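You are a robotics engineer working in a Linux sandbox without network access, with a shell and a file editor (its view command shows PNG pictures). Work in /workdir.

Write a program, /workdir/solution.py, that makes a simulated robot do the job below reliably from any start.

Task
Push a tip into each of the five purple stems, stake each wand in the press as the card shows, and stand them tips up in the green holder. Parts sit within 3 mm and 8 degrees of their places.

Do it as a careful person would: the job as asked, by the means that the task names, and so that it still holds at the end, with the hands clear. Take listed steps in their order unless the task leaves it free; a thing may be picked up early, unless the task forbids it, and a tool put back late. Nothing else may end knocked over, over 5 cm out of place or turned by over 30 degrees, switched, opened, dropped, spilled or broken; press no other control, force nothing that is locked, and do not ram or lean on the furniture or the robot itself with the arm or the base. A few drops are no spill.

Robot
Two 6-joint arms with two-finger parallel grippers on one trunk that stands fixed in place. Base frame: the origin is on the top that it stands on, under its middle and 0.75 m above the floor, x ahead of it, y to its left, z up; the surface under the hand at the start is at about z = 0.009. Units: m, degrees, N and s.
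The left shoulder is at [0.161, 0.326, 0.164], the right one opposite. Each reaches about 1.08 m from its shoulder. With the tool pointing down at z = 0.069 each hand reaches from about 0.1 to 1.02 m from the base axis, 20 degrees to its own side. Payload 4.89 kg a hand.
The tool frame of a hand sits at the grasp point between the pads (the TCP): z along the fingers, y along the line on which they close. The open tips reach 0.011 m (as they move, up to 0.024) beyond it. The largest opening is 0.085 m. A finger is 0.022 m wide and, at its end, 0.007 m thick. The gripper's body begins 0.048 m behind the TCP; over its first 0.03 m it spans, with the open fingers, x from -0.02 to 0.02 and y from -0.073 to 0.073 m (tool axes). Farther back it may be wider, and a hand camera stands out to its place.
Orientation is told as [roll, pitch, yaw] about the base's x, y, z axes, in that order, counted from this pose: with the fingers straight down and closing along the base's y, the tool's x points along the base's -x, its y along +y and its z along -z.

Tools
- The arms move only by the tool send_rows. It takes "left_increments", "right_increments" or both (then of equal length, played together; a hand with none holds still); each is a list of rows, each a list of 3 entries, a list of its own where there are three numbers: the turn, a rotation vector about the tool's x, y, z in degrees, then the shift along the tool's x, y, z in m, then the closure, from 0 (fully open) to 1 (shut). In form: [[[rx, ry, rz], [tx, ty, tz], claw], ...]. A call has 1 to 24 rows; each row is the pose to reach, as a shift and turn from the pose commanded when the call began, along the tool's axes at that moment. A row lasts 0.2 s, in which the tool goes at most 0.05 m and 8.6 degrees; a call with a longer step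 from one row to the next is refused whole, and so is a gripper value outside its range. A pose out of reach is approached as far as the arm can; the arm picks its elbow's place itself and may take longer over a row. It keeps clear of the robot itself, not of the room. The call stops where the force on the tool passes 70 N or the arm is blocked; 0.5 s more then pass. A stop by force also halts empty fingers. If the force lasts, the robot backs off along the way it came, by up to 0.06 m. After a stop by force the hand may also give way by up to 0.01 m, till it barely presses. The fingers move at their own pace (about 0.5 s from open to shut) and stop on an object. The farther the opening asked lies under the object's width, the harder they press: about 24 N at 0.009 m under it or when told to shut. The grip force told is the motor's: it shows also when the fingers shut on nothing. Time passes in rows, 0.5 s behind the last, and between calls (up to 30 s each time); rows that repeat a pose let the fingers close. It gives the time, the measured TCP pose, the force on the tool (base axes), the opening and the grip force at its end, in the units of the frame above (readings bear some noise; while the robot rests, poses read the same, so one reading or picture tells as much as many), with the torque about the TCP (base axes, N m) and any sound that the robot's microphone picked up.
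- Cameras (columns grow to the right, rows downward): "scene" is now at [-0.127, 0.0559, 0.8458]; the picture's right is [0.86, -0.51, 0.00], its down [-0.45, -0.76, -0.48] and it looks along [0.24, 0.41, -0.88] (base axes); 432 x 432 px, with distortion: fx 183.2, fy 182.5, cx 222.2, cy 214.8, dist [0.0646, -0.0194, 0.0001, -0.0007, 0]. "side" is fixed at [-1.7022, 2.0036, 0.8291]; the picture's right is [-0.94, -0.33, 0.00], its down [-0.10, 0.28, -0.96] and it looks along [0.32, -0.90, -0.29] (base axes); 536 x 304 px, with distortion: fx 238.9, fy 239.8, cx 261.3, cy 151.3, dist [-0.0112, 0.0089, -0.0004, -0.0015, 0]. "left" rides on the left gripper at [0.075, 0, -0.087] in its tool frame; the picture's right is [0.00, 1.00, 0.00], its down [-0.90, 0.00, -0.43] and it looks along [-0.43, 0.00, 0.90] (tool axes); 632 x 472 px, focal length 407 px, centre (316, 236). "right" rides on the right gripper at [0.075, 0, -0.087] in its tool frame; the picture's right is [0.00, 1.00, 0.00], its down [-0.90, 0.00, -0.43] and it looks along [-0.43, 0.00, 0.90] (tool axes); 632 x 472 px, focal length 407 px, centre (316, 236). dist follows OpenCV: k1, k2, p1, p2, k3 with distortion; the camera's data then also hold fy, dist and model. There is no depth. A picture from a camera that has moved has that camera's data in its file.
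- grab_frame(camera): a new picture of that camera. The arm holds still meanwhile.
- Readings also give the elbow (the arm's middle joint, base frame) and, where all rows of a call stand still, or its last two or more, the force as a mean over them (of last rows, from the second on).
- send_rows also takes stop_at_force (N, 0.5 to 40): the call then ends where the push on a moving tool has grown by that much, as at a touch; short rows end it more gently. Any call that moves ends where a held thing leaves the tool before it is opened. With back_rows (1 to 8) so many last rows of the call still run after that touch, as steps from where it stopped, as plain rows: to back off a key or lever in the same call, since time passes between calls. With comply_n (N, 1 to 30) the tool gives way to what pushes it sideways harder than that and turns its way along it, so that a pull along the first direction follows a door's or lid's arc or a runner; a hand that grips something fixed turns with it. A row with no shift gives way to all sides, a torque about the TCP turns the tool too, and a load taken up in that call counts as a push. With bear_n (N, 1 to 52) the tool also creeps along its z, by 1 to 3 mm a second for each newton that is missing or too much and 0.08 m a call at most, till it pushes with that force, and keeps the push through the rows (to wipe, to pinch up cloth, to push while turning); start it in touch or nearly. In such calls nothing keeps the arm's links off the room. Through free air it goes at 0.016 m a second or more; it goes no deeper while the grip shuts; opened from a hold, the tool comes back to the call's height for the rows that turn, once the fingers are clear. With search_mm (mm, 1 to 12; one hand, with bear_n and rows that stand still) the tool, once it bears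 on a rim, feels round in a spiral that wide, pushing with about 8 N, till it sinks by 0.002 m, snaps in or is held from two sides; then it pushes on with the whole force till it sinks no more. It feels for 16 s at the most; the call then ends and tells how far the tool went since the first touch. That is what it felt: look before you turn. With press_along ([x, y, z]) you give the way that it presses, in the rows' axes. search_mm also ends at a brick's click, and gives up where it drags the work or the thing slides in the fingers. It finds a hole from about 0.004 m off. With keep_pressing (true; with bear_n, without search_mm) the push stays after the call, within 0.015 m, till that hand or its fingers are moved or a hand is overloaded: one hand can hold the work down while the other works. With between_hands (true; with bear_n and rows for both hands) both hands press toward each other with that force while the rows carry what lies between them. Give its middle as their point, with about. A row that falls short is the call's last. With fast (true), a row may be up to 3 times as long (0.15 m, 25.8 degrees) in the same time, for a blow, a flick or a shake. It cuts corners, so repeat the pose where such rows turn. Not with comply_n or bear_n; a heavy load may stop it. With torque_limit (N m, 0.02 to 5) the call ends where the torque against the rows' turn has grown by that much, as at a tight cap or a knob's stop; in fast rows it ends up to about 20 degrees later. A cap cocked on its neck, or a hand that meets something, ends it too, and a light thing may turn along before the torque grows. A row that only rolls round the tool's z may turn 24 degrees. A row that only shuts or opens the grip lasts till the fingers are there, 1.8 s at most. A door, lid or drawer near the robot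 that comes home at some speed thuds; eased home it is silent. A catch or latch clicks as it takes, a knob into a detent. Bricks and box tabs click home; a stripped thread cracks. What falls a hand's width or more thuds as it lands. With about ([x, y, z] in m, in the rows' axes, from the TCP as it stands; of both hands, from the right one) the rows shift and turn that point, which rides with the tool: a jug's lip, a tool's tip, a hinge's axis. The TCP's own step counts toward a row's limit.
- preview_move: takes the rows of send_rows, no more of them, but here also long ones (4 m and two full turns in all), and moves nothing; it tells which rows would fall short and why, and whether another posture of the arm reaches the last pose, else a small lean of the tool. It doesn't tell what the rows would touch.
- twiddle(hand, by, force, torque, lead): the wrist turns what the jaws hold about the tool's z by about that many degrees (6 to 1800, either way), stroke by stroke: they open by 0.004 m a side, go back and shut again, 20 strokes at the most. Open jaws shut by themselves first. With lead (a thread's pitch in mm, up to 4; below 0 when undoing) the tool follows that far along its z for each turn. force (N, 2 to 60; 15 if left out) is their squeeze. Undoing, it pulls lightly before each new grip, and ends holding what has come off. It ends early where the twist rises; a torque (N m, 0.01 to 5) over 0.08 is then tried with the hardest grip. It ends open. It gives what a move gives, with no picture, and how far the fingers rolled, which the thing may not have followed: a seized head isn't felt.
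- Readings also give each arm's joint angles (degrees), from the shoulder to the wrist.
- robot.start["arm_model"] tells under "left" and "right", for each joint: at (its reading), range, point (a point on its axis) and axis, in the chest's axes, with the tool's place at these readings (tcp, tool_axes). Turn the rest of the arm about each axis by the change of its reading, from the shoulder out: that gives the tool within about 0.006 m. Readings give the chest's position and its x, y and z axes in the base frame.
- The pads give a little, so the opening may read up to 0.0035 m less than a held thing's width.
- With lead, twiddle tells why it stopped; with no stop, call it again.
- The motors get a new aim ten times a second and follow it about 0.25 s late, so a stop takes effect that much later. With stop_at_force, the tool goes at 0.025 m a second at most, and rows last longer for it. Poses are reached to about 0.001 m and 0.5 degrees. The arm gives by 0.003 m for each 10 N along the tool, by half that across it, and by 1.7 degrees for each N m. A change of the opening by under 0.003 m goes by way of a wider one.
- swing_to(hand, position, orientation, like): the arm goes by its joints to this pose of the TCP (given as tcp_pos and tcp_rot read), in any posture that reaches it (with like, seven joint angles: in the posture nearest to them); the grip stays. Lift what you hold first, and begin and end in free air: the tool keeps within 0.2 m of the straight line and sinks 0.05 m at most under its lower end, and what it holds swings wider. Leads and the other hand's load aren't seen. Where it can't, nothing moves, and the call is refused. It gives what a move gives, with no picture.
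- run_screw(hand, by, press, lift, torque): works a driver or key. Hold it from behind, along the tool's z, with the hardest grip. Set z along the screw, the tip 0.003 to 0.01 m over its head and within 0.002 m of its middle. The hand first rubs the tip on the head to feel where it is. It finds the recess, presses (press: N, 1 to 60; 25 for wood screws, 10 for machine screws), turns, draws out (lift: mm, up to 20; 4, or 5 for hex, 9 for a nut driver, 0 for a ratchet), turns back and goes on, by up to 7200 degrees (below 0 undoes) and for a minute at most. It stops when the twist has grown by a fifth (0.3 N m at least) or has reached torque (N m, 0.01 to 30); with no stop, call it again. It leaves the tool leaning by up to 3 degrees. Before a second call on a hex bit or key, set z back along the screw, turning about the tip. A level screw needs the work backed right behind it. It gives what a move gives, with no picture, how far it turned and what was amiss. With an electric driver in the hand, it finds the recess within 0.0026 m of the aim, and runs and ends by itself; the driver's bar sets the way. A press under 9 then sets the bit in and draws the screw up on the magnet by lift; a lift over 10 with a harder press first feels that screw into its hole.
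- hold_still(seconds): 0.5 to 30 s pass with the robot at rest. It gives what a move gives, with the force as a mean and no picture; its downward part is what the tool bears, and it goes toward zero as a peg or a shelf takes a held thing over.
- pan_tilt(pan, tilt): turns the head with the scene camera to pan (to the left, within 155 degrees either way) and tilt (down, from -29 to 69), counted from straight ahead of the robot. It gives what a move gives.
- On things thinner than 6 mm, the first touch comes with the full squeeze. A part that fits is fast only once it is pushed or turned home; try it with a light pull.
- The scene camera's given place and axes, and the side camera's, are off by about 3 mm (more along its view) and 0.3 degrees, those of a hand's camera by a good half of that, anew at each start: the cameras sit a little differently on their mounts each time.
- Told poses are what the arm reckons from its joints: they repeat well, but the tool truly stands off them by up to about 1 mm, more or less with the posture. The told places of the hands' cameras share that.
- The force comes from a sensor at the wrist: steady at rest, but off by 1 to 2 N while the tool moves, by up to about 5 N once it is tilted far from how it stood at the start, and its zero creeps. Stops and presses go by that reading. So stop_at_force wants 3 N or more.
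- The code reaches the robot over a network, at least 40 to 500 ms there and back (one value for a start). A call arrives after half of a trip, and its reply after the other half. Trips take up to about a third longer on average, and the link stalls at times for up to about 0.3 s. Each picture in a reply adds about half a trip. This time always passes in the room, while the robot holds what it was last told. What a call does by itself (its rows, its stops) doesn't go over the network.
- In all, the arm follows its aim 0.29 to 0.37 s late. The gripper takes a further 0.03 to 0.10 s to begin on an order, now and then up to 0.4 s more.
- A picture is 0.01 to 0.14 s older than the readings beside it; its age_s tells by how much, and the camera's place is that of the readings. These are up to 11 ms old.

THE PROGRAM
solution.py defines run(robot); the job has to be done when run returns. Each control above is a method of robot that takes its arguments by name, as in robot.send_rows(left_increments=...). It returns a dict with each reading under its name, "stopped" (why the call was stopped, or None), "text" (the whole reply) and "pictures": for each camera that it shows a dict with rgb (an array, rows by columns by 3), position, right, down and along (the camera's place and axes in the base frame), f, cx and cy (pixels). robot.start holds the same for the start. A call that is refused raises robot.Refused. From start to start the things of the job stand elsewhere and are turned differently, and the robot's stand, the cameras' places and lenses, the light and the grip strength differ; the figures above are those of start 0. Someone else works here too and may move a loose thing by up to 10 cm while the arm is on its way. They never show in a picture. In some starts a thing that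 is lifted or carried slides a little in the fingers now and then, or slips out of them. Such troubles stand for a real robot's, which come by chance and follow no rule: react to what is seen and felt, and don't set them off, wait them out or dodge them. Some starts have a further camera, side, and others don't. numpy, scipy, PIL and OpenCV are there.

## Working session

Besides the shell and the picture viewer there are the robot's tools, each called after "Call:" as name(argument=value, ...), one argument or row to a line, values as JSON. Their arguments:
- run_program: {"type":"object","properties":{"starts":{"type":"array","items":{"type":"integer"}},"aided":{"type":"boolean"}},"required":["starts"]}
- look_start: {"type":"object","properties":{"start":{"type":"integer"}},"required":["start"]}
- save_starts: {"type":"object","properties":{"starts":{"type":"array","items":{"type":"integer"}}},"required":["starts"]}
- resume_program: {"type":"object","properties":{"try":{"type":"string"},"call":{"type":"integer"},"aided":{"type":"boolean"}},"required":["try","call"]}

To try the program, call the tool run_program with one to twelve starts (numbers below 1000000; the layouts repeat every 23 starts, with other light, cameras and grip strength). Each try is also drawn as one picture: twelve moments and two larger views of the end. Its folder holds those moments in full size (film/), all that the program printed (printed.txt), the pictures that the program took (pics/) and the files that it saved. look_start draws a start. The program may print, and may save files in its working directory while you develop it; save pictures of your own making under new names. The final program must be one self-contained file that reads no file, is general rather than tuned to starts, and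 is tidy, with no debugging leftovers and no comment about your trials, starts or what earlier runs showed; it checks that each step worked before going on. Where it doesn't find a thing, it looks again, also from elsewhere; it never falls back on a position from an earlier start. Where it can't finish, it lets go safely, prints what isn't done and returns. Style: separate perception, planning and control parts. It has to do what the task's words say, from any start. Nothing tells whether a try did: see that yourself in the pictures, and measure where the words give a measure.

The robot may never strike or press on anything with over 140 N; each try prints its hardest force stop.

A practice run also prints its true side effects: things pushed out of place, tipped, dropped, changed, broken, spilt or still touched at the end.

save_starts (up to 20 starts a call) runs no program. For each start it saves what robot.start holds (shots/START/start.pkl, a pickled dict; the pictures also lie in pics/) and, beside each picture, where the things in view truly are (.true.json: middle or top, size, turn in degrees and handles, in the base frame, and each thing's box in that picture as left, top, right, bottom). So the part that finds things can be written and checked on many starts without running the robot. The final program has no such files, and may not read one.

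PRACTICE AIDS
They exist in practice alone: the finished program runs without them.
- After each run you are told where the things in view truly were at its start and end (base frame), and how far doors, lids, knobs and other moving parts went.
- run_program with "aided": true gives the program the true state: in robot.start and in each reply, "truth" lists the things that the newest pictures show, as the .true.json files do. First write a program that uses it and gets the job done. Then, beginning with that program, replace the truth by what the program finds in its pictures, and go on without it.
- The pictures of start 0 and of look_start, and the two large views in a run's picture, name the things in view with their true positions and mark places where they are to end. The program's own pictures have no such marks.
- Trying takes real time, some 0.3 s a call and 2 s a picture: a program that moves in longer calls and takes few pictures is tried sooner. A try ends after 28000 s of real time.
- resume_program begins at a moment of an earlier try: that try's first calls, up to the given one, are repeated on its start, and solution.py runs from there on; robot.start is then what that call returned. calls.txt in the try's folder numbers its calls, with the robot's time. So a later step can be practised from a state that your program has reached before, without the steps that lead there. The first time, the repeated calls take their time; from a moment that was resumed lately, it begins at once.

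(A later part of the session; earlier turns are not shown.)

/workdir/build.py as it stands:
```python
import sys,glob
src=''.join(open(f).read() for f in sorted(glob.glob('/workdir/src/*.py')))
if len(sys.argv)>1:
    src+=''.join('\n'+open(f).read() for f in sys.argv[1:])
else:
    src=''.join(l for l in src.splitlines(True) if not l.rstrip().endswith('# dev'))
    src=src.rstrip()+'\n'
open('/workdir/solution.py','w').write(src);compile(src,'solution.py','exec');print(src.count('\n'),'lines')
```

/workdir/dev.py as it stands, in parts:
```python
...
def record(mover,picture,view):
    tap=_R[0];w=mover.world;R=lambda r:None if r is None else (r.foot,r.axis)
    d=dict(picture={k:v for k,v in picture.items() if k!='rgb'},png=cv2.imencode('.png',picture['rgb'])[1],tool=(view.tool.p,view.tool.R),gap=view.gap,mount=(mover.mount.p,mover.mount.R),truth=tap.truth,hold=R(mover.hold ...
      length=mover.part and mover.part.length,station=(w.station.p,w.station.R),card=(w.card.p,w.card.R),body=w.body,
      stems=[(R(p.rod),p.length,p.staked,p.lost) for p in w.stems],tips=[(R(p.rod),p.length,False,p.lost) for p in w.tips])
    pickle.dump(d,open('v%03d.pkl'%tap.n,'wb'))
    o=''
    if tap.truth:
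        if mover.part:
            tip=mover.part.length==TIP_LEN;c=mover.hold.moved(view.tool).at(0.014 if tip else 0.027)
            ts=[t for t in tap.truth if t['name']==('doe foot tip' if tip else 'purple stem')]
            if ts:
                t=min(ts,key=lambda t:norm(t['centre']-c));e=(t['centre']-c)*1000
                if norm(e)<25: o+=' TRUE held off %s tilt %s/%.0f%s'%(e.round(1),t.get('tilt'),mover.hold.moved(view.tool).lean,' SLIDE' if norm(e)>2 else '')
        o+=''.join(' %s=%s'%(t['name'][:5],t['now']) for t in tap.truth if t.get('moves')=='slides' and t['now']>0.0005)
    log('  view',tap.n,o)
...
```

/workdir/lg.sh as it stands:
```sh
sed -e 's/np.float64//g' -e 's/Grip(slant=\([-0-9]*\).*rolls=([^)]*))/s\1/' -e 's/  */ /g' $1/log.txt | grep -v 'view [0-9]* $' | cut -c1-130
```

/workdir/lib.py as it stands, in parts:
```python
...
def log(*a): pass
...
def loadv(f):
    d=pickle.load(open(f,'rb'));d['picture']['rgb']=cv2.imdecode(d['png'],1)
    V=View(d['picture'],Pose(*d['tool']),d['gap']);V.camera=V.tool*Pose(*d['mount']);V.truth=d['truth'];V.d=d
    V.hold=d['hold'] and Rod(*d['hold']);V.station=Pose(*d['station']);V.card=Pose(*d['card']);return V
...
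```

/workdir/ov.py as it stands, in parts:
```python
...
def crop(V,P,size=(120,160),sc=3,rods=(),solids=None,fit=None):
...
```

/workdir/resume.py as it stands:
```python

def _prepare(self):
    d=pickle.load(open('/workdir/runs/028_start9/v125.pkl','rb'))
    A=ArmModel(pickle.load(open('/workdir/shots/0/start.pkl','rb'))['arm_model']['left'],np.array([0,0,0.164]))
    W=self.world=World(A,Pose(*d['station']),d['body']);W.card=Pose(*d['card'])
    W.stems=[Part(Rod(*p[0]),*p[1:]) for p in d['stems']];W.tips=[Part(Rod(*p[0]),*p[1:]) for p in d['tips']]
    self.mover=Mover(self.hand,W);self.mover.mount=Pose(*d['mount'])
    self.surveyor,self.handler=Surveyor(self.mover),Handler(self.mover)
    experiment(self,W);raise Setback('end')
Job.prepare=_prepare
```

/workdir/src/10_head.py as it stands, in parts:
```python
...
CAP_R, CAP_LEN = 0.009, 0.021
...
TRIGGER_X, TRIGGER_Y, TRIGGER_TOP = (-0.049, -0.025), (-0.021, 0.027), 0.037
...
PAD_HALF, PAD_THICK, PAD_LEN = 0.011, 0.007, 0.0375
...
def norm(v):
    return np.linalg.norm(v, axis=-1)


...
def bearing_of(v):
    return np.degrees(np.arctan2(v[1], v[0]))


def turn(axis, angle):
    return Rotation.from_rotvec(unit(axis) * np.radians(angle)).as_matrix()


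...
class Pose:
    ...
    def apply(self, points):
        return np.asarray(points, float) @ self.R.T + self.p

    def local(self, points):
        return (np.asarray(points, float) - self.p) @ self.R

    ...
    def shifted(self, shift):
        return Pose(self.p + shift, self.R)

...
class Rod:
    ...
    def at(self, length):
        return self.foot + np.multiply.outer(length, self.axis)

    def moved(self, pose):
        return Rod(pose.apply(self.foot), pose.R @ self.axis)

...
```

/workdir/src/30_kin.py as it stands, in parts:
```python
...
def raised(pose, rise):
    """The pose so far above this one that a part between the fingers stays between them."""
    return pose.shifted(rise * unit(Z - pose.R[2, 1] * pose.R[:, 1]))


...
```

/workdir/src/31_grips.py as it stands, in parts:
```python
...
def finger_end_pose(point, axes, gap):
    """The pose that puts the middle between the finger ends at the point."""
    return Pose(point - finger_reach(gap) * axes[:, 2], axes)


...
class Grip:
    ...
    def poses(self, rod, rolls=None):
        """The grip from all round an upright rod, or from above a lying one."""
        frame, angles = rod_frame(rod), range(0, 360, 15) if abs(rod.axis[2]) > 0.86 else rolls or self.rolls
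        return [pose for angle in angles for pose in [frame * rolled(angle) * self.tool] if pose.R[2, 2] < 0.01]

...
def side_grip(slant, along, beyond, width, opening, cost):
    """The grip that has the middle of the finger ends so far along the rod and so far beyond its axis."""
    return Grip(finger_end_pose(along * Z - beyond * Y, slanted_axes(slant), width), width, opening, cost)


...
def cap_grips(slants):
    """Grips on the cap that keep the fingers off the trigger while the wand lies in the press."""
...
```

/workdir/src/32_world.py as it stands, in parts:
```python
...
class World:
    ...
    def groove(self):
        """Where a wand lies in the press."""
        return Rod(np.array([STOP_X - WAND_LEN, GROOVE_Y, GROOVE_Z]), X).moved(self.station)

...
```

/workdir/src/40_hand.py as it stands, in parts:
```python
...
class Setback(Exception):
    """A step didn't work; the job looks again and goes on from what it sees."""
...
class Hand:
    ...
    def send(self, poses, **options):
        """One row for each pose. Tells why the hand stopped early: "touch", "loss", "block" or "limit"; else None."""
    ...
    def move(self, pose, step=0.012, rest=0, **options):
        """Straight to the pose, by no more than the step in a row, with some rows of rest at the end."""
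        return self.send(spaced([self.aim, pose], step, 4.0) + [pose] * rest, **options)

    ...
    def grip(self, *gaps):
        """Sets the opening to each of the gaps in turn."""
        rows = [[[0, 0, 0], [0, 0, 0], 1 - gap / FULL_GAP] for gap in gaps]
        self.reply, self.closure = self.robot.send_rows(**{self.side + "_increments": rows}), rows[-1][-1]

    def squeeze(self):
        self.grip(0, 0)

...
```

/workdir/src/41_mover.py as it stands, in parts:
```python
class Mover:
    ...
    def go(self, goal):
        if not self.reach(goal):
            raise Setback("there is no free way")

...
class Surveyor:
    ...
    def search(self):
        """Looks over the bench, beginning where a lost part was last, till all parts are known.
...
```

View /workdir/pics/a.png

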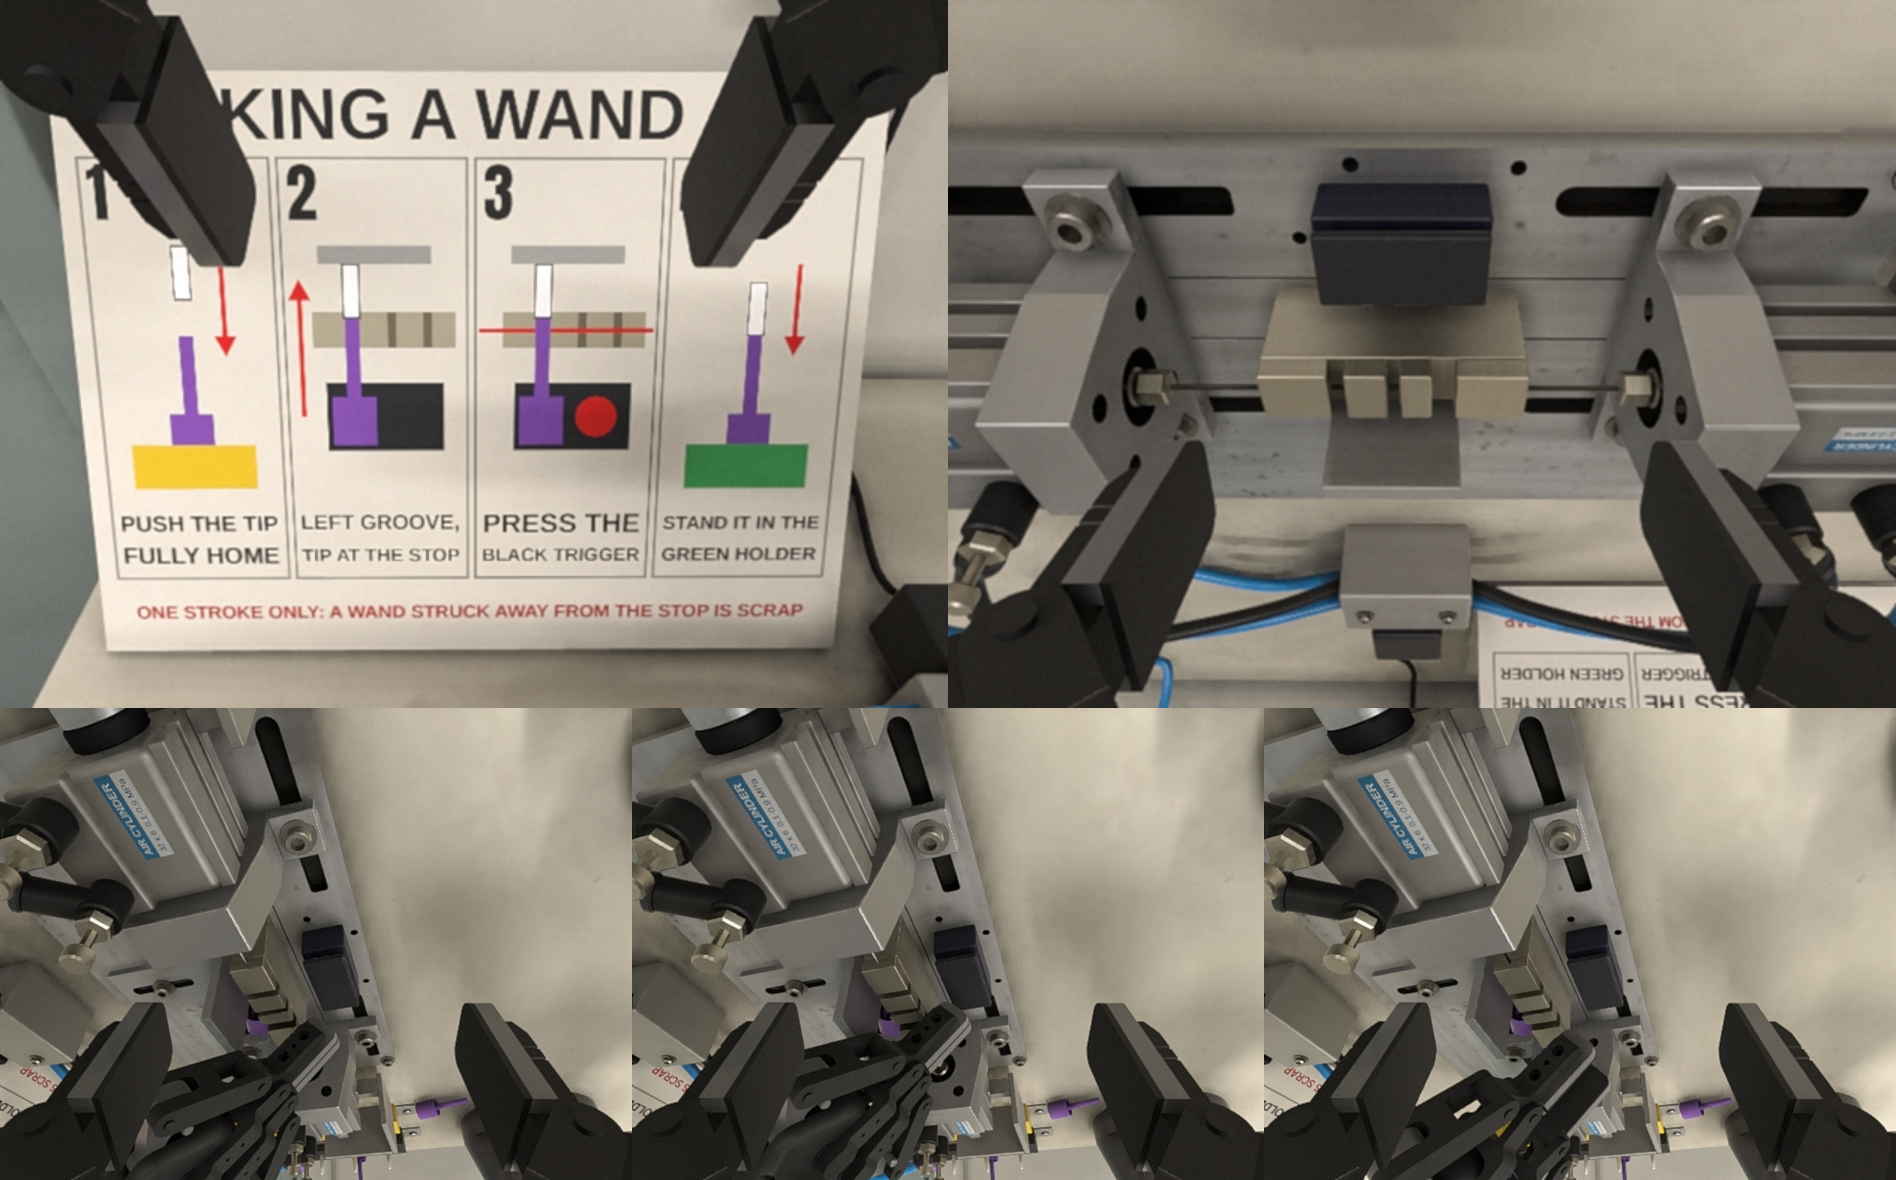

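```bash
cd /workdir && cat > a.py <<'E'
from ov import *
import re
for s in (2,5,8,9,7,3):
    L=open('runs/039_start%d/log.txt'%s).read();T={int(l.split()[0]):l for l in open('runs/039_start%d/trace.txt'%s)}
    for n in re.findall(r'view (\d+) +batch=',L):
        n=int(n);o=''
        for k in (n-4,n,n+4):
            try: V=loadv('runs/039_start%d/v%03d.pkl'%(s,k))
            except: o+=' ?';continue
            y0=round(V.station.p[1],2)
            for t in V.truth:
                if t['name'] in('purple stem','doe foot tip') and abs(t['centre'][1]-y0)<0.06: o+=' %s t%s'%(np.round((np.array(t['centre'])-(0.25,y0,0))*1000).astype(int),t.get('tilt'))+(' a%s'%t.get('turn') if t['name'][0]=='p' else '')
            o+=' |'
        print(s,n,re.sub(' +',' ',o))
print([t for t in V.truth if t['name'] in ('purple stem','batch press trigger','left staking pin')][:4])
E
python3 a.py
```

```text
2 240  [-24 14 46] t90 aNone [11 15 46] t90 | [-24 15 46] t88 aNone [10 15 47] t88 | [-24 15 46] t90 aNone [11 15 46] t90 |
2 279  [-24 16 46] t90 aNone [11 15 46] t90 | [-24 15 45] t88 aNone [11 15 47] t88 | [-24 15 46] t90 aNone [11 15 46] t90 |
2 319  [-24 14 46] t90 aNone [11 14 46] t90 | [-24 15 45] t88 aNone [11 15 47] t88 | [-24 15 46] t90 aNone [11 15 46] t90 |
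2 359  [-24 14 46] t90 aNone [11 15 46] t90 | [-24 15 46] t88 aNone | [-24 15 46] t90 aNone [11 15 46] t90 |
5 270  [-24 14 46] t90 aNone [11 15 46] t90 | [-24 15 45] t88 aNone [11 15 47] t88 | [-24 15 46] t90 aNone [11 15 46] t90 |
5 308  [-24 16 46] t90 aNone [11 15 46] t90 | [-24 15 46] t87 aNone [10 15 48] t87 | [-24 16 46] t90 aNone [11 15 46] t90 |
5 346  [-24 16 46] t90 aNone [11 15 46] t90 | [-24 15 46] t88 aNone [10 15 47] t88 | [-24 16 46] t90 aNone [11 15 46] t90 |
5 405  [-24 15 46] t90 aNone [11 16 46] t90 | [-24 15 46] t88 aNone [10 15 47] t88 | [-24 15 46] t90 aNone [11 15 46] t90 |
5 445  [-24 15 46] t90 aNone [11 15 46] t90 | [-24 15 46] t87 aNone | [-24 14 46] t90 aNone [11 15 46] t90 |
8 233  [-24 16 46] t90 aNone [11 15 46] t90 | [-24 15 46] t88 aNone [11 15 48] t88 | [-24 14 46] t90 aNone [11 15 46] t90 |
8 272  [-24 16 46] t90 aNone [11 15 46] t90 | [-24 15 46] t87 aNone [10 15 47] t87 | [-24 16 46] t90 aNone [11 15 46] t90 |
8 312  [-24 15 46] t90 aNone [11 15 46] t90 | [-24 15 45] t88 aNone [11 15 47] t87 | [-24 15 46] t90 aNone [11 15 46] t90 |
8 361  [-24 15 46] t90 aNone [11 15 46] t90 | [-24 15 46] t88 aNone [11 15 47] t88 | [-24 14 46] t90 aNone [11 15 46] t90 |
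8 435  [-24 14 46] t90 aNone [11 14 46] t90 | [-25 15 46] t87 aNone [10 15 47] t87 | [-24 15 46] t90 aNone |
9 196  [-24 15 46] t90 aNone [11 15 46] t90 | [-24 15 46] t88 aNone [11 15 47] t88 | [-24 15 46] t90 aNone [11 15 46] t90 |
9 236  [-24 15 46] t90 aNone [11 15 46] t90 | [-24 15 45] t88 aNone [11 15 47] t88 | [-24 15 46] t90 aNone [11 15 46] t90 |
9 289  [-24 16 46] t90 aNone [11 15 46] t90 | [-31 12 46] t82 aNone [ 3 15 51] t82 | [-30 12 46] t90 aNone [ 4 15 46] t90 |
9 355  [-24 14 46] t90 aNone [11 14 46] t90 | [-24 15 46] t88 aNone [10 15 47] t88 | [-24 14 46] t90 aNone [11 15 46] t90 |
9 405  [-25 14 46] t90 aNone [10 15 46] t90 | [-25 15 45] t88 aNone [10 15 47] t88 | [-25 15 46] t90 aNone |
7 250  [-24 16 46] t90 aNone [11 15 46] t90 | [-24 15 46] t87 aNone [10 15 47] t88 | [-24 16 46] t90 aNone [11 15 46] t90 |
7 289  [-24 16 46] t90 aNone [11 16 46] t90 | [-24 15 45] t88 aNone [11 15 47] t88 | [-24 15 46] t90 aNone [11 15 46] t90 |
7 328  [-24 14 46] t90 aNone [11 14 46] t90 | [-18 39 19] t90 aNone | [-18 39 19] t90 aNone |
7 894  [-24 14 46] t90 aNone [-18 39 19] t90 aNone [11 15 46] t90 | [-24 15 46] t88 aNone [-18 39 19] t90 aNone [11 15 47] t88 | [-24 14 46] t90 aNone [-18 39 19] t90 aNone [11 15 46] t90 |
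3 191  [-24 16 46] t90 aNone [11 15 46] t90 | [-24 15 46] t87 aNone [10 15 48] t87 | [-24 14 46] t90 aNone [11 15 46] t90 |
3 241  [-24 15 46] t90 aNone [11 14 46] t90 | [-24 15 45] t88 aNone [10 15 46] t88 | [-24 15 46] t90 aNone [11 15 46] t90 |
3 280  [-24 16 46] t90 aNone [11 15 46] t90 | [-24 15 46] t87 aNone [11 15 47] t87 | [-24 16 46] t90 aNone [11 15 46] t90 |
3 318  [-24 15 46] t90 aNone [11 14 46] t90 | [-24 15 46] t88 aNone [10 15 47] t88 | [-24 14 46] t90 aNone [11 15 46] t90 |
3 358  [-24 16 46] t90 aNone [11 15 46] t90 | [-24 15 46] t87 aNone [10 15 47] t88 | [-24 15 46] t90 aNone |
[{'name': 'purple stem', 'centre': [0.226, 0.435, 0.046], 'size': [0.018, 0.018, 0.054], 'yaw': 89.0, 'tilt': 90, 'foot_top_z': [0.034, 0.057]}, {'name': 'purple stem', 'centre': [0.31, 0.135, 0.038], 'size': [0.018, 0.018, 0.054], 'yaw': 106.0, 'tilt': 0, 'foot_top_z': [0.011, 0.065]}, {'name': 'batch press trigger', 'centre': [0.213, 0.423, 0.035], 'moves': 'slides', 'axis': [0.0, 0.0, -1.0], 'now': -0.0, 'shut_open': [0.0, 0.003]}, {'name': 'left staking pin', 'centre': [0.25, 0.489, 0.046], 'moves': 'slides', 'axis': [0.0, -1.0, 0.0], 'now': -0.0, 'shut_open': [0.0, 0.006]}]
```

```bash
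cd /workdir && cat > a.py <<'E'
from ov import *
import re
for s in (2,5,8,9,7,3):
    L=open('runs/039_start%d/log.txt'%s).read().splitlines()
    def rel(n,near):
        V=loadv('runs/039_start%d/v%03d.pkl'%(s,n))
        ts=[t for t in V.truth if t['name']=='purple stem']
        P=near(V);t=min(ts,key=lambda t:norm((t['centre']-P)[:2]))
        return round((t['yaw']-bearing_of(V.tool.R[:,1]))%90),t.get('tilt')
    for i,l in enumerate(L):
        if ' pick' in l and 'C ->' in l and '0.047]' in l:
            rest='\n'.join(L[i:]);vs=[int(x) for x in re.findall(r'view (\d+)',rest)]
            f=np.array([float(x) for x in re.search(r'pick \[(.*?)\]',l).group(1).split()])
            pin=re.search(r'right=([\d.]+)',rest).group(1);gaps=re.findall(r'gap ([\d.]+)',rest)
            after=int(re.search(r'view (\d+) +TRUE',rest[rest.index('right='):]).group(1))
            print(s,vs[0],'before',rel(vs[0],lambda V:V.station.apply(f)),gaps[0],'pin',pin,'after',rel(after,lambda V:V.tool.p),gaps[1])
print()
for s in (2,5,8,9,7,3):
    L=open('runs/039_start%d/log.txt'%s).read().splitlines();o=[]
    for i,l in enumerate(L):
        if ' pick' in l and '@36' in l and '[0. 0. 1.]' in l:
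            rest='\n'.join(L[i:]);vs=[int(x) for x in re.findall(r'view (\d+)',rest)]
            f=np.array([float(x) for x in re.search(r'pick \[(.*?)\]',l).group(1).split()])
            o+=[(rel(vs[0],lambda V:V.station.apply(f))[0],rel(vs[1],lambda V:V.tool.p)[0],re.findall(r'gap ([\d.]+)',rest)[0])]
    print(s,o)
E
python3 a.py
```

```text
2 221 before (60, 0) 0.018 pin 0.0049 after (73, 0) 0.0184
2 260 before (86, 0) 0.018 pin 0.0049 after (75, 1) 0.0184
2 299 before (55, 0) 0.0176 pin 0.0049 after (72, 0) 0.0184
2 339 before (56, 0) 0.0176 pin 0.0049 after (76, 1) 0.0184
5 250 before (11, 0) 0.018 pin 0.0049 after (21, 0) 0.0183
5 289 before (60, 0) 0.018 pin 0.0049 after (56, 0) 0.0183
5 327 before (34, 0) 0.0177 pin 0.0049 after (21, 0) 0.0183
5 365 before (16, 18) 0.0183 pin 0.0047 after (1, 0) 0.0183
5 384 before (1, 18) 0.0183 pin 0.0047 after (1, 0) 0.0183
5 425 before (38, 0) 0.0183 pin 0.0049 after (36, 1) 0.0183
8 214 before (48, 0) 0.018 pin 0.0049 after (33, 1) 0.0184
8 252 before (58, 0) 0.0184 pin 0.0049 after (52, 0) 0.0184
8 292 before (86, 0) 0.0184 pin 0.0047 after (89, 0) 0.0184
8 341 before (37, 0) 0.0184 pin 0.0049 after (33, 2) 0.0184
8 414 before (71, 0) 0.0184 pin 0.0049 after (69, 3) 0.0184
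9 176 before (1, 0) 0.0185 pin 0.0047 after (88, 0) 0.0185
9 216 before (73, 0) 0.0185 pin 0.0049 after (52, 1) 0.0185
9 269 before (23, 0) 0.0175 pin 0.006 after (71, 2) 0.0185
9 336 before (37, 0) 0.0185 pin 0.0049 after (33, 2) 0.0185
9 385 before (15, 0) 0.0185 pin 0.0049 after (14, 1) 0.0185
7 231 before (68, 0) 0.0175 pin 0.0049 after (56, 0) 0.0182
7 269 before (78, 0) 0.0182 pin 0.0049 after (70, 0) 0.0182
7 308 before (78, 0) 0.0179 pin 0.006 after (90, 90) 0.0182
7 875 before (69, 0) 0.0182 pin 0.0049 after (71, 1) 0.0182
3 169 before (42, 0) 0.0185 pin 0.0049 after (39, 0) 0.0185
3 222 before (16, 0) 0.0185 pin 0.0049 after (21, 0) 0.0185
3 261 before (4, 0) 0.0185 pin 0.0048 after (1, 0) 0.0185
3 299 before (19, 0) 0.0176 pin 0.0049 after (39, 0) 0.0185
3 338 before (32, 0) 0.0176 pin 0.0049 after (21, 1) 0.0185

2 [(75, 74, '0.0052'), (85, 85, '0.0056'), (16, 17, '0.0052')]
5 [(31, 30, '0.0053'), (49, 49, '0.0056'), (45, 45, '0.0056'), (27, 27, '0.0053'), (71, 70, '0.0053'), (54, 54, '0.0056')]
8 [(69, 69, '0.0052'), (31, 29, '0.0052'), (90, 90, '0.0056'), (81, 80, '0.0056'), (48, 49, '0.0056'), (83, 83, '0.0056')]
9 [(21, 21, '0.0053'), (7, 7, '0.0055'), (57, 58, '0.0055'), (77, 77, '0.0055'), (13, 14, '0.0053')]
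7 [(53, 54, '0.0057'), (17, 17, '0.0053'), (15, 16, '0.0053'), (24, 23, '0.0053'), (32, 31, '0.0057')]
3 [(89, 89, '0.0055'), (35, 35, '0.0055'), (37, 37, '0.0055'), (46, 46, '0.0055'), (69, 69, '0.0053'), (21, 21, '0.0053')]
```

```bash
cd /workdir && cat mkres.py
cat > e2.py <<'E'
def tr(r):
    T=r.get('truth') or [];y0=_Y[0];o={}
    for t in T:
        if t['name']=='purple stem' and abs(t['centre'][1]-y0)<0.1: o['w']=np.round((np.array(t['centre'])-(0.25,y0,0))*1000).astype(int).tolist()+[t.get('tilt')]
        if t['name']=='batch press trigger': o['t']=round(t['now']*1000,1)
        if 'staking pin' in t['name']: o['p']=round(t['now']*1000,1)
    return o
_Y=[0]
def shot(self): return tr(self.hand.robot.grab_frame(camera='left'))
def strokes(self,n,step=0.0007,slow=False):
    mover,hand=self.mover,self.hand;_Y[0]=round(self.world.station.p[1],2)
    axes=hand.aim.R
    spot=self.world.station.apply((np.mean(TRIGGER_X),TRIGGER_Y[0]+0.009,TRIGGER_TOP))
    pose=finger_end_pose(spot-PAD_HALF*axes[:,0],axes,0)
    hand.grip(0);mover.go(raised(pose,0.006))
    for k in range(n):
        if slow and k==0:
            shot(self)
            for d in np.arange(0.001,-0.0045,-0.0003):
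                mover.move(raised(pose,d));log(round(d*1000,1),((hand.pose.p-pose.p)*1000).round(1),hand.force,tr(hand.reply),hand.heard)
        mover.move(raised(pose,-0.006),step=step,stop_at_force=6)
        a=tr(hand.reply);o=shot(self);log(k,a,o)
        hand.send([raised(pose,r) for r in (-0.002,-0.001,0,0.002,0.003)])
        if o.get('p',6)>5.5: print('ejected at',k);return
    print('no ejection in',n)
E
python3 mkres.py runs/039_start7/v324.pkl "strokes(self,30,slow=True)" e2.py
```

```text
# usage: python3 mkres.py runs/X/vNNN.pkl [python code run after load]  -> builds dev solution that starts from that state
import sys,os
open('resume.py','w').write('''
def _prepare(self):
    d=pickle.load(open(%r,'rb'))
    A=ArmModel(pickle.load(open('/workdir/shots/0/start.pkl','rb'))['arm_model']['left'],np.array([0,0,0.164]))
    W=self.world=World(A,Pose(*d['station']),d['body']);W.card=Pose(*d['card'])
    W.stems=[Part(Rod(*p[0]),*p[1:]) for p in d['stems']];W.tips=[Part(Rod(*p[0]),*p[1:]) for p in d['tips']]
    self.mover=Mover(self.hand,W);self.mover.mount=Pose(*d['mount'])
    self.surveyor,self.handler=Surveyor(self.mover),Handler(self.mover)
    %s
Job.prepare=_prepare
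'''%(os.path.abspath(sys.argv[1]),sys.argv[2] if len(sys.argv)>2 else ''))
os.system('python3 build.py dev.py resume.py '+' '.join(sys.argv[3:]))
2139 lines
```

Call:
resume_program(
  try="039_start7",
  call=324,
  aided=true,
)

```text
start 7: the program ran to its end; ended at 1936 s after 434 calls; force stops 0; side effects: none; picture: runs/040_start7/film.png
truly, at the start (base frame, m): purple stem middle [0.341, 0.767, 0.027], turned 75.0 degrees; purple stem middle [0.167, 0.585, 0.027], turned -52.0 degrees; purple stem middle [0.369, 0.625, 0.027], turned 92.0 degrees; purple stem middle [0.447, 0.626, 0.027], turned 137.0 degrees; purple stem middle [0.387, 0.582, 0.027], turned 159.0 degrees; doe foot tip middle [0.226, 0.725, 0.028], turned 90.0 degrees; doe foot tip middle [0.268, 0.725, 0.028], turned 90.0 degrees; doe foot tip middle [0.31, 0.725, 0.028], turned 90.0 degrees; doe foot tip middle [0.352, 0.725, 0.028], turned 90.0 degrees; doe foot tip middle [0.394, 0.725, 0.028], turned 90.0 degrees; batch press air lever middle [0.486, 0.17, 0.044], turned to 0.0 degrees (shut 90.0, open 0.0)
truly, at the end (base frame, m): purple stem middle [0.268, 0.085, 0.038], turned -5.0 degrees; purple stem middle [0.309, 0.085, 0.038], turned -147.0 degrees; purple stem middle [0.394, 0.655, 0.038], turned 90.0 degrees; purple stem middle [0.12, 0.447, 0.009], turned -172.0 degrees; purple stem middle [0.227, 0.085, 0.038], turned 57.0 degrees; doe foot tip middle [0.31, 0.085, 0.073], turned 9.0 degrees; doe foot tip middle [0.268, 0.085, 0.073], turned 7.0 degrees; doe foot tip middle [0.227, 0.085, 0.073], turned -26.0 degrees; batch press air lever middle [0.486, 0.17, 0.044], turned to 0.0 degrees (shut 90.0, open 0.0); batch press trigger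 middle [0.213, 0.373, 0.035], slid to -0.0 (shut 0.0, open 0.003)
truly, parts that move: batch press air lever turns from 90 (shut) to 0 (open) degrees: 0 at the start, 0 to 0 on the way, 0 at the end; batch press trigger slides from 0 (shut) to 3 (open) mm: -0 at the start, -0 to 3 on the way, -0 at the end; second light switch rocker turns from -7 (shut) to 7 (open) degrees: 7 at the start, 7 to 7 on the way, 7 at the end; light switch rocker turns from -7 (shut) to 7 (open) degrees: 7 at the start, 7 to 7 on the way, 7 at the end; left staking pin slides from 0 (shut) to 6 (open) mm: -0 at the start, -0 to 6 on the way, -0 at the end; right staking pin slides from 0 (shut) to 6 (open) mm: -0 at the start, -0 to 6 on the way, -0 at the end
ejected at 0
Setback: no tip is within reach.
Setback: no tip is within reach.
Setback: no tip is within reach.
Setback: no tip is within reach.
Setback: no tip is within reach.
Setback: no tip is within reach.
Setback: no tip is within reach.
Not done: of five stems, 2 lack a tip, 2 aren't staked and 2 don't stand in the green holder.
```

```bash
cd /workdir; head -24 runs/040_start7/log.txt
```

```text
 730.0 1.0 [-0.  -0.5  0.7] [1.  0.7 0.4] {'w': [-24, 14, 46, 90], 't': -0.0, 'p': -0.0} 
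 731.0 0.7 [-0.  -0.5  1. ] [1.1 0.9 0.2] {'w': [-24, 14, 46, 90], 't': -0.0, 'p': -0.0} 
 732.0 0.4 [-0.  -0.5  0.2] [1.  0.8 0.3] {'w': [-24, 14, 46, 90], 't': -0.0, 'p': -0.0} 
 733.0 0.1 [-0.  -0.5  0.2] [1.1 0.7 0. ] {'w': [-24, 14, 46, 90], 't': -0.0, 'p': -0.0} 
 734.0 -0.2 [-0.  -0.5  0.2] [0.9 0.7 0.4] {'w': [-24, 14, 46, 90], 't': -0.0, 'p': -0.0} 
 735.0 -0.5 [-0.2 -0.4 -0.5] [1.  0.7 1.4] {'w': [-24, 13, 46, 89], 't': 0.7, 'p': -0.0} 
 735.9 -0.8 [-0.2 -0.4 -0.5] [0.8 0.7 1.3] {'w': [-24, 13, 46, 89], 't': 0.7, 'p': -0.0} 
 736.9 -1.1 [-0.2 -0.4 -0.5] [0.8 1.  1.2] {'w': [-24, 13, 46, 89], 't': 0.7, 'p': -0.0} 
 737.9 -1.4 [-0.2 -0.4 -1.5] [0.9 1.2 1.3] {'w': [-77, 81, 23, 81], 't': 1.4, 'p': 6.0} 
 738.9 -1.7 [-0.2 -0.4 -1.5] [0.5 1.  1.4] {'w': [-130, 77, 9, 90], 't': 1.4, 'p': 6.0} 
 739.9 -2.0 [ 0.1 -0.5 -1.7] [0.5 0.9 1.8] {'w': [-130, 77, 9, 90], 't': 2.0, 'p': 6.0} heard: click
 740.9 -2.3 [ 0.1 -0.5 -1.7] [0.7 1.1 1.7] {'w': [-130, 77, 9, 90], 't': 2.0, 'p': 6.0} heard: click
 741.9 -2.6 [ 0.1 -0.4 -2.4] [0.7 0.9 2.2] {'w': [-130, 77, 9, 90], 't': 2.5, 'p': 6.0} heard: click
 742.8 -2.9 [ 0.1 -0.4 -2.4] [1.  1.2 1.9] {'w': [-130, 77, 9, 90], 't': 2.5, 'p': 6.0} heard: click
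 743.8 -3.2 [ 0.1 -0.4 -2.9] [0.7 1.1 2.5] {'w': [-130, 77, 9, 90], 't': 3.0, 'p': 6.0} heard: click
 744.8 -3.5 [ 0.1 -0.4 -2.9] [0.8 1.  2.2] {'w': [-130, 77, 9, 90], 't': 3.0, 'p': 6.0} heard: click
 745.8 -3.8 [ 0.1 -0.4 -2.9] [0.4 1.1 3.9] {'w': [-130, 77, 9, 90], 't': 3.0, 'p': 6.0} heard: click
 746.8 -4.1 [ 0.1 -0.4 -2.9] [0.2 1.2 3.8] {'w': [-130, 77, 9, 90], 't': 3.0, 'p': 6.0} heard: click
 747.8 -4.4 [ 0.1 -0.3 -3. ] [-0.8  0.7  7.3] {'w': [-130, 77, 9, 90], 't': 3.0, 'p': 6.0} heard: click
 749.1 0 {'w': [-130, 77, 9, 90], 't': 3.0, 'p': 6.0} {'w': [-130, 77, 9, 90], 't': 3.0, 'p': 6.0}
 751.1 PRINT ejected at 0
 756.8   view 28 
 760.5   view 30 
 771.5   view 33 
```

```bash
cd /workdir && cat >> e2.py <<'E'
def about(pose,point,axis,angle):
    R=turn(axis,angle);return Pose(point+R@(pose.p-point),R@pose.R)
def capdown(self,n):
    mover,hand=self.mover,self.hand;_Y[0]=round(self.world.station.p[1],2);g=self.world.groove()
    shot(self);pose=raised(hand.aim,0).shifted(-0.045*Z)
    grip=cap_grips((65,))[0];pose=grip.poses(g,[0])[0]
    mover.move(raised(pose,0.02));mover.move(pose,step=0.004,rest=1);hand.squeeze();log(hand.gap,tr(hand.reply))
    for k in range(n):
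        p=about(pose,g.foot,g.axis,[0,0,0,3,-3,5,-5][k%7])
        mover.move(p.shifted(0.0015*Z+0.0008*X),step=0.001);a=tr(hand.reply)
        mover.move(p.shifted(-0.0035*Z+0.0008*X),step=0.0007,stop_at_force=10);o=tr(hand.reply);log(k,a,o,hand.force,((hand.pose.p-p.p)*1000).round(1),hand.heard);hand.heard=''
        if o.get('p',6)>5.5: print('ejected at',k);break
    raise Setback('end')
E
python3 mkres.py runs/039_start7/v324.pkl "capdown(self,21)" e2.py
```

```text
2152 lines
```

Call:
resume_program(
  try="039_start7",
  call=324,
  aided=true,
)

```text
start 7: the program ran to its end; ended at 822 s after 46 calls; force stops 0; side effects: batch wand is still touched; picture: runs/041_start7/film.png
truly, at the start (base frame, m): purple stem middle [0.341, 0.767, 0.027], turned 75.0 degrees; purple stem middle [0.167, 0.585, 0.027], turned -52.0 degrees; purple stem middle [0.369, 0.625, 0.027], turned 92.0 degrees; purple stem middle [0.447, 0.626, 0.027], turned 137.0 degrees; purple stem middle [0.387, 0.582, 0.027], turned 159.0 degrees; doe foot tip middle [0.226, 0.725, 0.028], turned 90.0 degrees; doe foot tip middle [0.268, 0.725, 0.028], turned 90.0 degrees; doe foot tip middle [0.31, 0.725, 0.028], turned 90.0 degrees; doe foot tip middle [0.352, 0.725, 0.028], turned 90.0 degrees; doe foot tip middle [0.394, 0.725, 0.028], turned 90.0 degrees; batch press air lever middle [0.486, 0.17, 0.044], turned to 0.0 degrees (shut 90.0, open 0.0)
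truly, at the end (base frame, m): purple stem middle [0.268, 0.085, 0.038], turned -5.0 degrees; purple stem middle [0.226, 0.655, 0.038], turned -66.0 degrees; purple stem middle [0.394, 0.655, 0.038], turned 90.0 degrees; purple stem middle [0.227, 0.385, 0.045], turned -90.0 degrees; purple stem middle [0.227, 0.085, 0.038], turned 57.0 degrees; doe foot tip middle [0.261, 0.385, 0.047], turned 136.0 degrees; batch press trigger middle [0.213, 0.373, 0.034], slid to 0.0014 (shut 0.0, open 0.003); left staking pin middle [0.25, 0.434, 0.046], slid to 0.005 (shut 0.0, open 0.006); right staking pin middle [0.25, 0.31, 0.046], slid to 0.0048 (shut 0.0, open 0.006); batch press air lever middle [0.486, 0.17, 0.044], turned to 0.0 degrees (shut 90.0, open 0.0); sample set leaflet middle [0.249, 0.558, -0.207], turned -90.0 degrees; staking card middle [0.594, 0.595, 0.12], turned -90.0 degrees
truly, parts that move: batch press air lever turns from 90 (shut) to 0 (open) degrees: 0 at the start, 0 to 0 on the way, 0 at the end; batch press trigger slides from 0 (shut) to 3 (open) mm: -0 at the start, -0 to 2.3 on the way, 1.4 at the end; left staking pin slides from 0 (shut) to 6 (open) mm: -0 at the start, -0 to 5.4 on the way, 5 at the end; right staking pin slides from 0 (shut) to 6 (open) mm: -0 at the start, -0 to 4.9 on the way, 4.8 at the end
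Stopping: end.
Not done: of five stems, 1 lack a tip, 3 aren't staked and 3 don't stand in the green holder.
```

```bash
cd /workdir; cat runs/041_start7/log.txt | tr -d "'" | sed 's/  */ /g'
```

```text
 729.9 0.0182 {w: [-24, 15, 46, 90], t: -0.0, p: -0.0}
 733.5 0 {w: [-23, 15, 47, 90], t: -0.0, p: -0.0} {w: [-23, 15, 45, 87], t: 2.3, p: 4.5} [-1.5 0. 6.2] [ 0.6 -0.1 -2.1] heard: click
 737.8 1 {w: [-23, 15, 48, 89], t: -0.0, p: -0.0} {w: [-23, 15, 45, 88], t: 2.1, p: 4.3} [-1.7 1.4 4.7] [ 0.6 0.1 -2.1] heard: click
 742.2 2 {w: [-23, 14, 48, 89], t: -0.0, p: -0.0} {w: [-23, 15, 45, 88], t: 2.2, p: 4.5} [-1.6 0.5 5.9] [ 0.5 0.1 -2.4] heard: click
 746.6 3 {w: [-23, 15, 48, 88], t: -0.0, p: -0.0} {w: [-23, 15, 45, 87], t: 2.2, p: 4.3} [-3.1 2.8 5.8] [ 0.4 0.1 -2.2] heard: click
 751.0 4 {w: [-24, 15, 48, 89], t: -0.0, p: -0.0} {w: [-23, 15, 45, 88], t: 2.0, p: 4.7} [-1.4 0.6 4.8] [ 0.4 0.2 -2.4] heard: click
 755.3 5 {w: [-23, 14, 48, 88], t: -0.0, p: -0.0} {w: [-24, 15, 45, 88], t: 1.5, p: 4.2} [-0.2 1. 3.4] [ 0.4 0.3 -1.8] 
 760.0 6 {w: [-24, 15, 49, 88], t: -0.0, p: -0.0} {w: [-23, 15, 45, 88], t: 1.8, p: 4.8} [-1.2 0.8 3.9] [ 0.7 0.2 -2.2] 
 764.4 7 {w: [-23, 15, 48, 89], t: -0.0, p: -0.0} {w: [-23, 14, 45, 89], t: 1.4, p: 4.2} [-0.6 1. 4. ] [ 0.6 -0.2 -1.9] heard: click
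 768.8 8 {w: [-24, 15, 49, 89], t: -0.0, p: -0.0} {w: [-23, 15, 45, 89], t: 1.5, p: 4.5} [-1.1 0.6 5.7] [ 0.4 0.1 -2. ] 
 773.1 9 {w: [-23, 14, 49, 89], t: -0.0, p: -0.0} {w: [-24, 15, 45, 88], t: 1.7, p: 4.6} [-1.8 0.6 6.3] [ 0.3 -0.2 -2.1] 
 777.5 10 {w: [-24, 14, 49, 89], t: -0.0, p: -0.0} {w: [-23, 15, 46, 89], t: 1.2, p: -0.0} [-1.3 0.5 5.9] [ 0.4 0.1 -1.7] 
 781.9 11 {w: [-24, 15, 49, 89], t: -0.0, p: -0.0} {w: [-23, 15, 45, 89], t: 1.3, p: 4.6} [-0.5 0.7 4.5] [ 0.2 -0.2 -1.8] 
 786.2 12 {w: [-23, 14, 49, 89], t: -0.0, p: -0.0} {w: [-23, 15, 46, 89], t: 1.1, p: -0.0} [-0.8 0.6 4.7] [ 0.5 0.4 -1.7] 
 790.8 13 {w: [-24, 15, 49, 89], t: -0.0, p: -0.0} {w: [-23, 15, 45, 88], t: 1.7, p: 4.9} [-1.3 0.5 5.3] [ 0.7 0.1 -2.1] 
 795.2 14 {w: [-24, 15, 49, 89], t: -0.0, p: -0.0} {w: [-24, 15, 45, 89], t: 1.4, p: 4.6} [-3. 2.9 5.3] [ 0.2 0. -2.1] 
 799.6 15 {w: [-24, 15, 49, 89], t: -0.0, p: -0.0} {w: [-24, 15, 45, 89], t: 1.4, p: 4.5} [-1.3 0.8 5.3] [ 0.1 0. -2. ] 
 803.9 16 {w: [-23, 15, 49, 89], t: -0.0, p: -0.0} {w: [-23, 15, 45, 89], t: 1.3, p: 4.8} [-1.2 0.7 4.8] [ 0.6 0.3 -2. ] 
 808.3 17 {w: [-24, 15, 49, 89], t: -0.0, p: -0.0} {w: [-24, 15, 46, 89], t: 1.3, p: 4.6} [-0.4 0.9 3.9] [ 0.1 0.1 -1.9] 
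 812.7 18 {w: [-24, 15, 49, 89], t: -0.0, p: -0.0} {w: [-23, 15, 45, 89], t: 1.2, p: 4.9} [-0.9 0.6 4.1] [ 0.5 0.1 -1.8] 
 817.1 19 {w: [-23, 14, 49, 89], t: -0.0, p: -0.0} {w: [-23, 15, 45, 89], t: 1.3, p: 4.5} [-2.8 2. 5.8] [ 0.3 0.2 -2.2] 
 821.6 20 {w: [-24, 15, 49, 89], t: -0.0, p: -0.0} {w: [-23, 15, 45, 89], t: 1.4, p: 4.8} [-1.4 0.8 4.4] [ 0.4 -0.2 -2.2] 
 821.6 PRINT Stopping: end.
 821.6 PRINT Not done: of five stems, 1 lack a tip, 3 arent staked and 3 dont stand in the green holder.
```

```bash
cd /workdir
./lg.sh runs/039_start5 | awk '$1>200 && $1<246' | grep -v line; cat > a.py <<'E'
from ov import *
import re
for f in sorted(glob.glob('runs/039_start5/v*.pkl')):
    n=int(f[-7:-4])
    if 280<n<372:
        V=loadv(f);print(n,[(np.round(V.station.local(t['centre']),3).tolist(),t.get('tilt')) for t in V.truth if t['name']=='purple stem' and norm(t['centre'][:2]-np.array([0.268,0.355]))<0.02],V.station.local(V.tool.p).round(3),V.tool.R[:,2].round(2))
ims=[]
for s,n in ((2,370),(8,372),(8,446),(9,416),(3,369),(9,309)):
    V=loadv('runs/039_start%d/v%03d.pkl'%(s,n));r=V.hold.moved(V.tool)
    ims.append(crop(V,r.at(0.03),(140,260),2,[r]))
cv2.imwrite('pics/a.png',np.hstack(ims))
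E
python3 a.py
```

```text
 201.8 gap 0.0053 [ 0.09 -0.05 0.14] 23.3
 209.8 view 88 TRUE held off [ 2.1 -1.9 -9.9] tilt 0/0 SLIDE
 209.8 held 0.98 0.98 [0. 0. 0.] 0.0
 209.8 shift yellow [-0. -0.38 0. ] 0.52
 220.6 down True [-1.15 0.37 6.07] [-0.4 -0.2 0.7]
 230.9 down True [1.07 0.19 5.55] [-0.4 -0.2 1.1]
 237.4 down True [-0.14 1.49 5.37] [0.4 0.3 0.5]
 243.8 down True [-1.14 0.14 5.46] [ 0.2 -0.1 1. ]
281 [([0.018, 0.285, 0.038], 0)] [-0.006 -0.285  0.066] [-0.87 -0.   -0.5 ]
286 [([0.018, 0.285, 0.038], 0)] [-0.007 -0.284  0.09 ] [-0.87 -0.   -0.5 ]
289 [([0.018, 0.285, 0.038], 0)] [0.115 0.299 0.086] [-0.64 -0.64 -0.43]
296 [([0.018, 0.285, 0.038], 0)] [-0.023  0.015  0.111] [-0.43  0.   -0.9 ]
298 [([0.018, 0.285, 0.038], 0)] [-0.023  0.015  0.084] [-0.43  0.   -0.9 ]
304 [([0.018, 0.285, 0.038], 0)] [-0.019  0.015  0.112] [-0.43  0.   -0.9 ]
308 [([0.018, 0.285, 0.038], 0)] [-0.036 -0.012  0.06 ] [-0.43  0.   -0.9 ]
312 [([0.018, 0.285, 0.038], 0)] [-0.018  0.017  0.108] [-0.5   0.01 -0.87]
319 [([0.018, 0.285, 0.038], 0)] [ 0.035 -0.285  0.067] [-0.87 -0.   -0.5 ]
324 [([0.018, 0.285, 0.038], 0)] [ 0.035 -0.285  0.09 ] [-0.86  0.   -0.5 ]
327 [([0.018, 0.285, 0.038], 0)] [0.065 0.304 0.086] [-0.24 -0.88 -0.42]
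334 [([0.018, 0.285, 0.038], 0)] [-0.023  0.015  0.111] [-0.42  0.   -0.91]
336 [([0.018, 0.285, 0.038], 0)] [-0.023  0.015  0.084] [-0.42  0.   -0.91]
342 [([0.018, 0.285, 0.038], 0)] [-0.019  0.016  0.111] [-0.42 -0.   -0.91]
346 [([0.018, 0.285, 0.038], 0)] [-0.037 -0.012  0.061] [-0.42 -0.   -0.91]
350 [([0.018, 0.285, 0.038], 0)] [-0.021  0.016  0.109] [-0.57  0.02 -0.82]
357 [([0.018, 0.285, 0.038], 0)] [ 0.079 -0.28   0.066] [-0.79 -0.21 -0.57]
362 [([0.018, 0.285, 0.038], 0)] [ 0.079 -0.28   0.09 ] [-0.79 -0.21 -0.57]
365 [([0.011, 0.284, 0.04], 18)] [0.023 0.304 0.086] [-0.23 -0.88 -0.42]
367 [([0.011, 0.284, 0.04], 18)] [0.055 0.304 0.091] [-0.23 -0.88 -0.42]
369 [([0.011, 0.284, 0.04], 18)] [0.033 0.338 0.103] [-0.23 -0.88 -0.42]
371 [([0.011, 0.284, 0.04], 18)] [0.035 0.346 0.062] [-0.23 -0.88 -0.42]
```

View /workdir/pics/a.png

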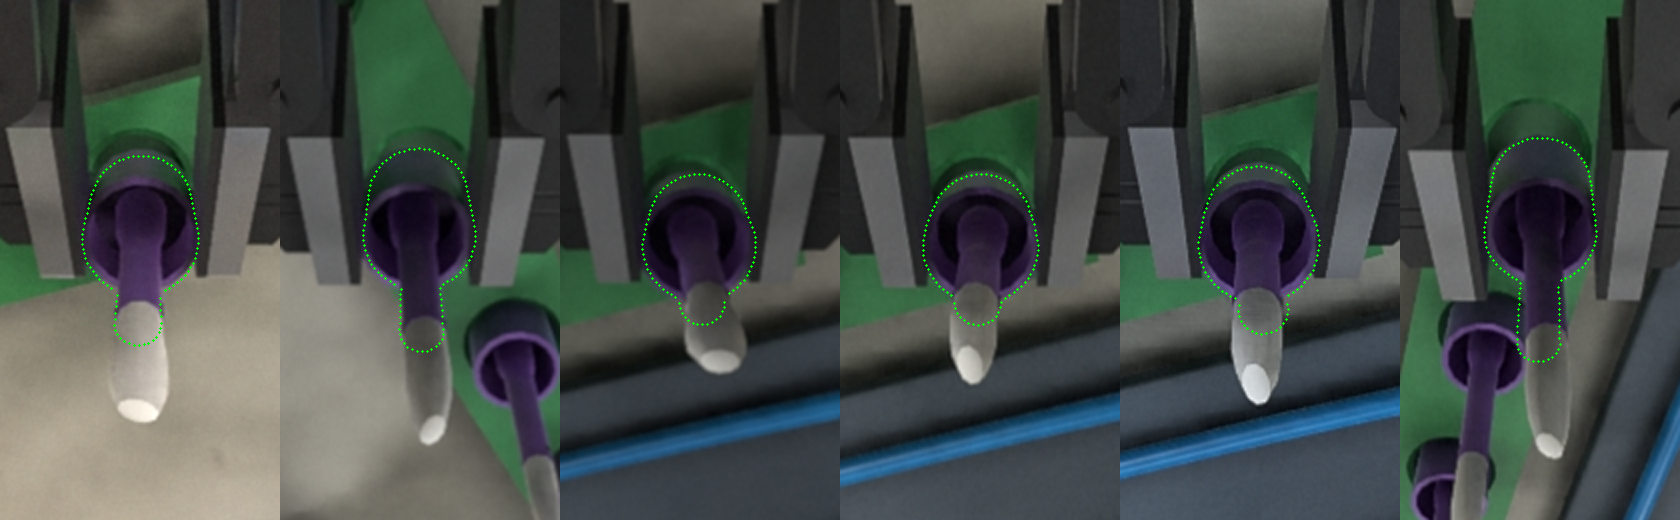

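```bash
cd /workdir && sed -i "s/if 'staking pin' in t\['name'\]: o\['p'\]=round(t\['now'\]\*1000,1)/if 'staking pin' in t['name']: o[t['name'][0]]=round(t['now']*1000,1)/" e2.py && cat >> e2.py <<'E'
def rollpress(self,n):
    mover,hand=self.mover,self.hand;_Y[0]=round(self.world.station.p[1],2);g=self.world.groove();G=np.random.default_rng(0)
    grip=side_grip(90,0.0105,0.007,2*CAP_R,0.028,0);pose=grip.poses(g,[0])[0]
    mover.move(raised(pose,0.045));shot(self)
    mover.move(raised(pose,0.02));mover.move(pose,step=0.004,rest=1)
    for k in range(n):
        hand.squeeze();gap=hand.gap
        p=about(pose,g.at(0.0105),Y,1.0).shifted(0.001*X);hand.heard=''
        mover.move(p);f=hand.force;first=None
        for a in range(9,26,2):
            mover.move(about(p,g.foot,g.axis,a));o=tr(hand.reply)
            if first is None and o.get('l',0)>1: first=(a,o)
            if 'click' in hand.heard: break
        log(k,gap,f,first,a,o,hand.force,((hand.pose.p-hand.aim.p)*1000).round(1))
        if k==0: shot(self)
        if min(o.get('l',6),o.get('r',6))>5.5: print('ejected at',k);break
        mover.move(about(p,g.foot,g.axis,3))
        hand.grip(0.024);mover.move(about(pose,g.foot,g.axis,-G.uniform(0,9)))
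    raise Setback('end')
E
python3 mkres.py runs/039_start7/v324.pkl "rollpress(self,24)" e2.py
```

```text
2171 lines
```

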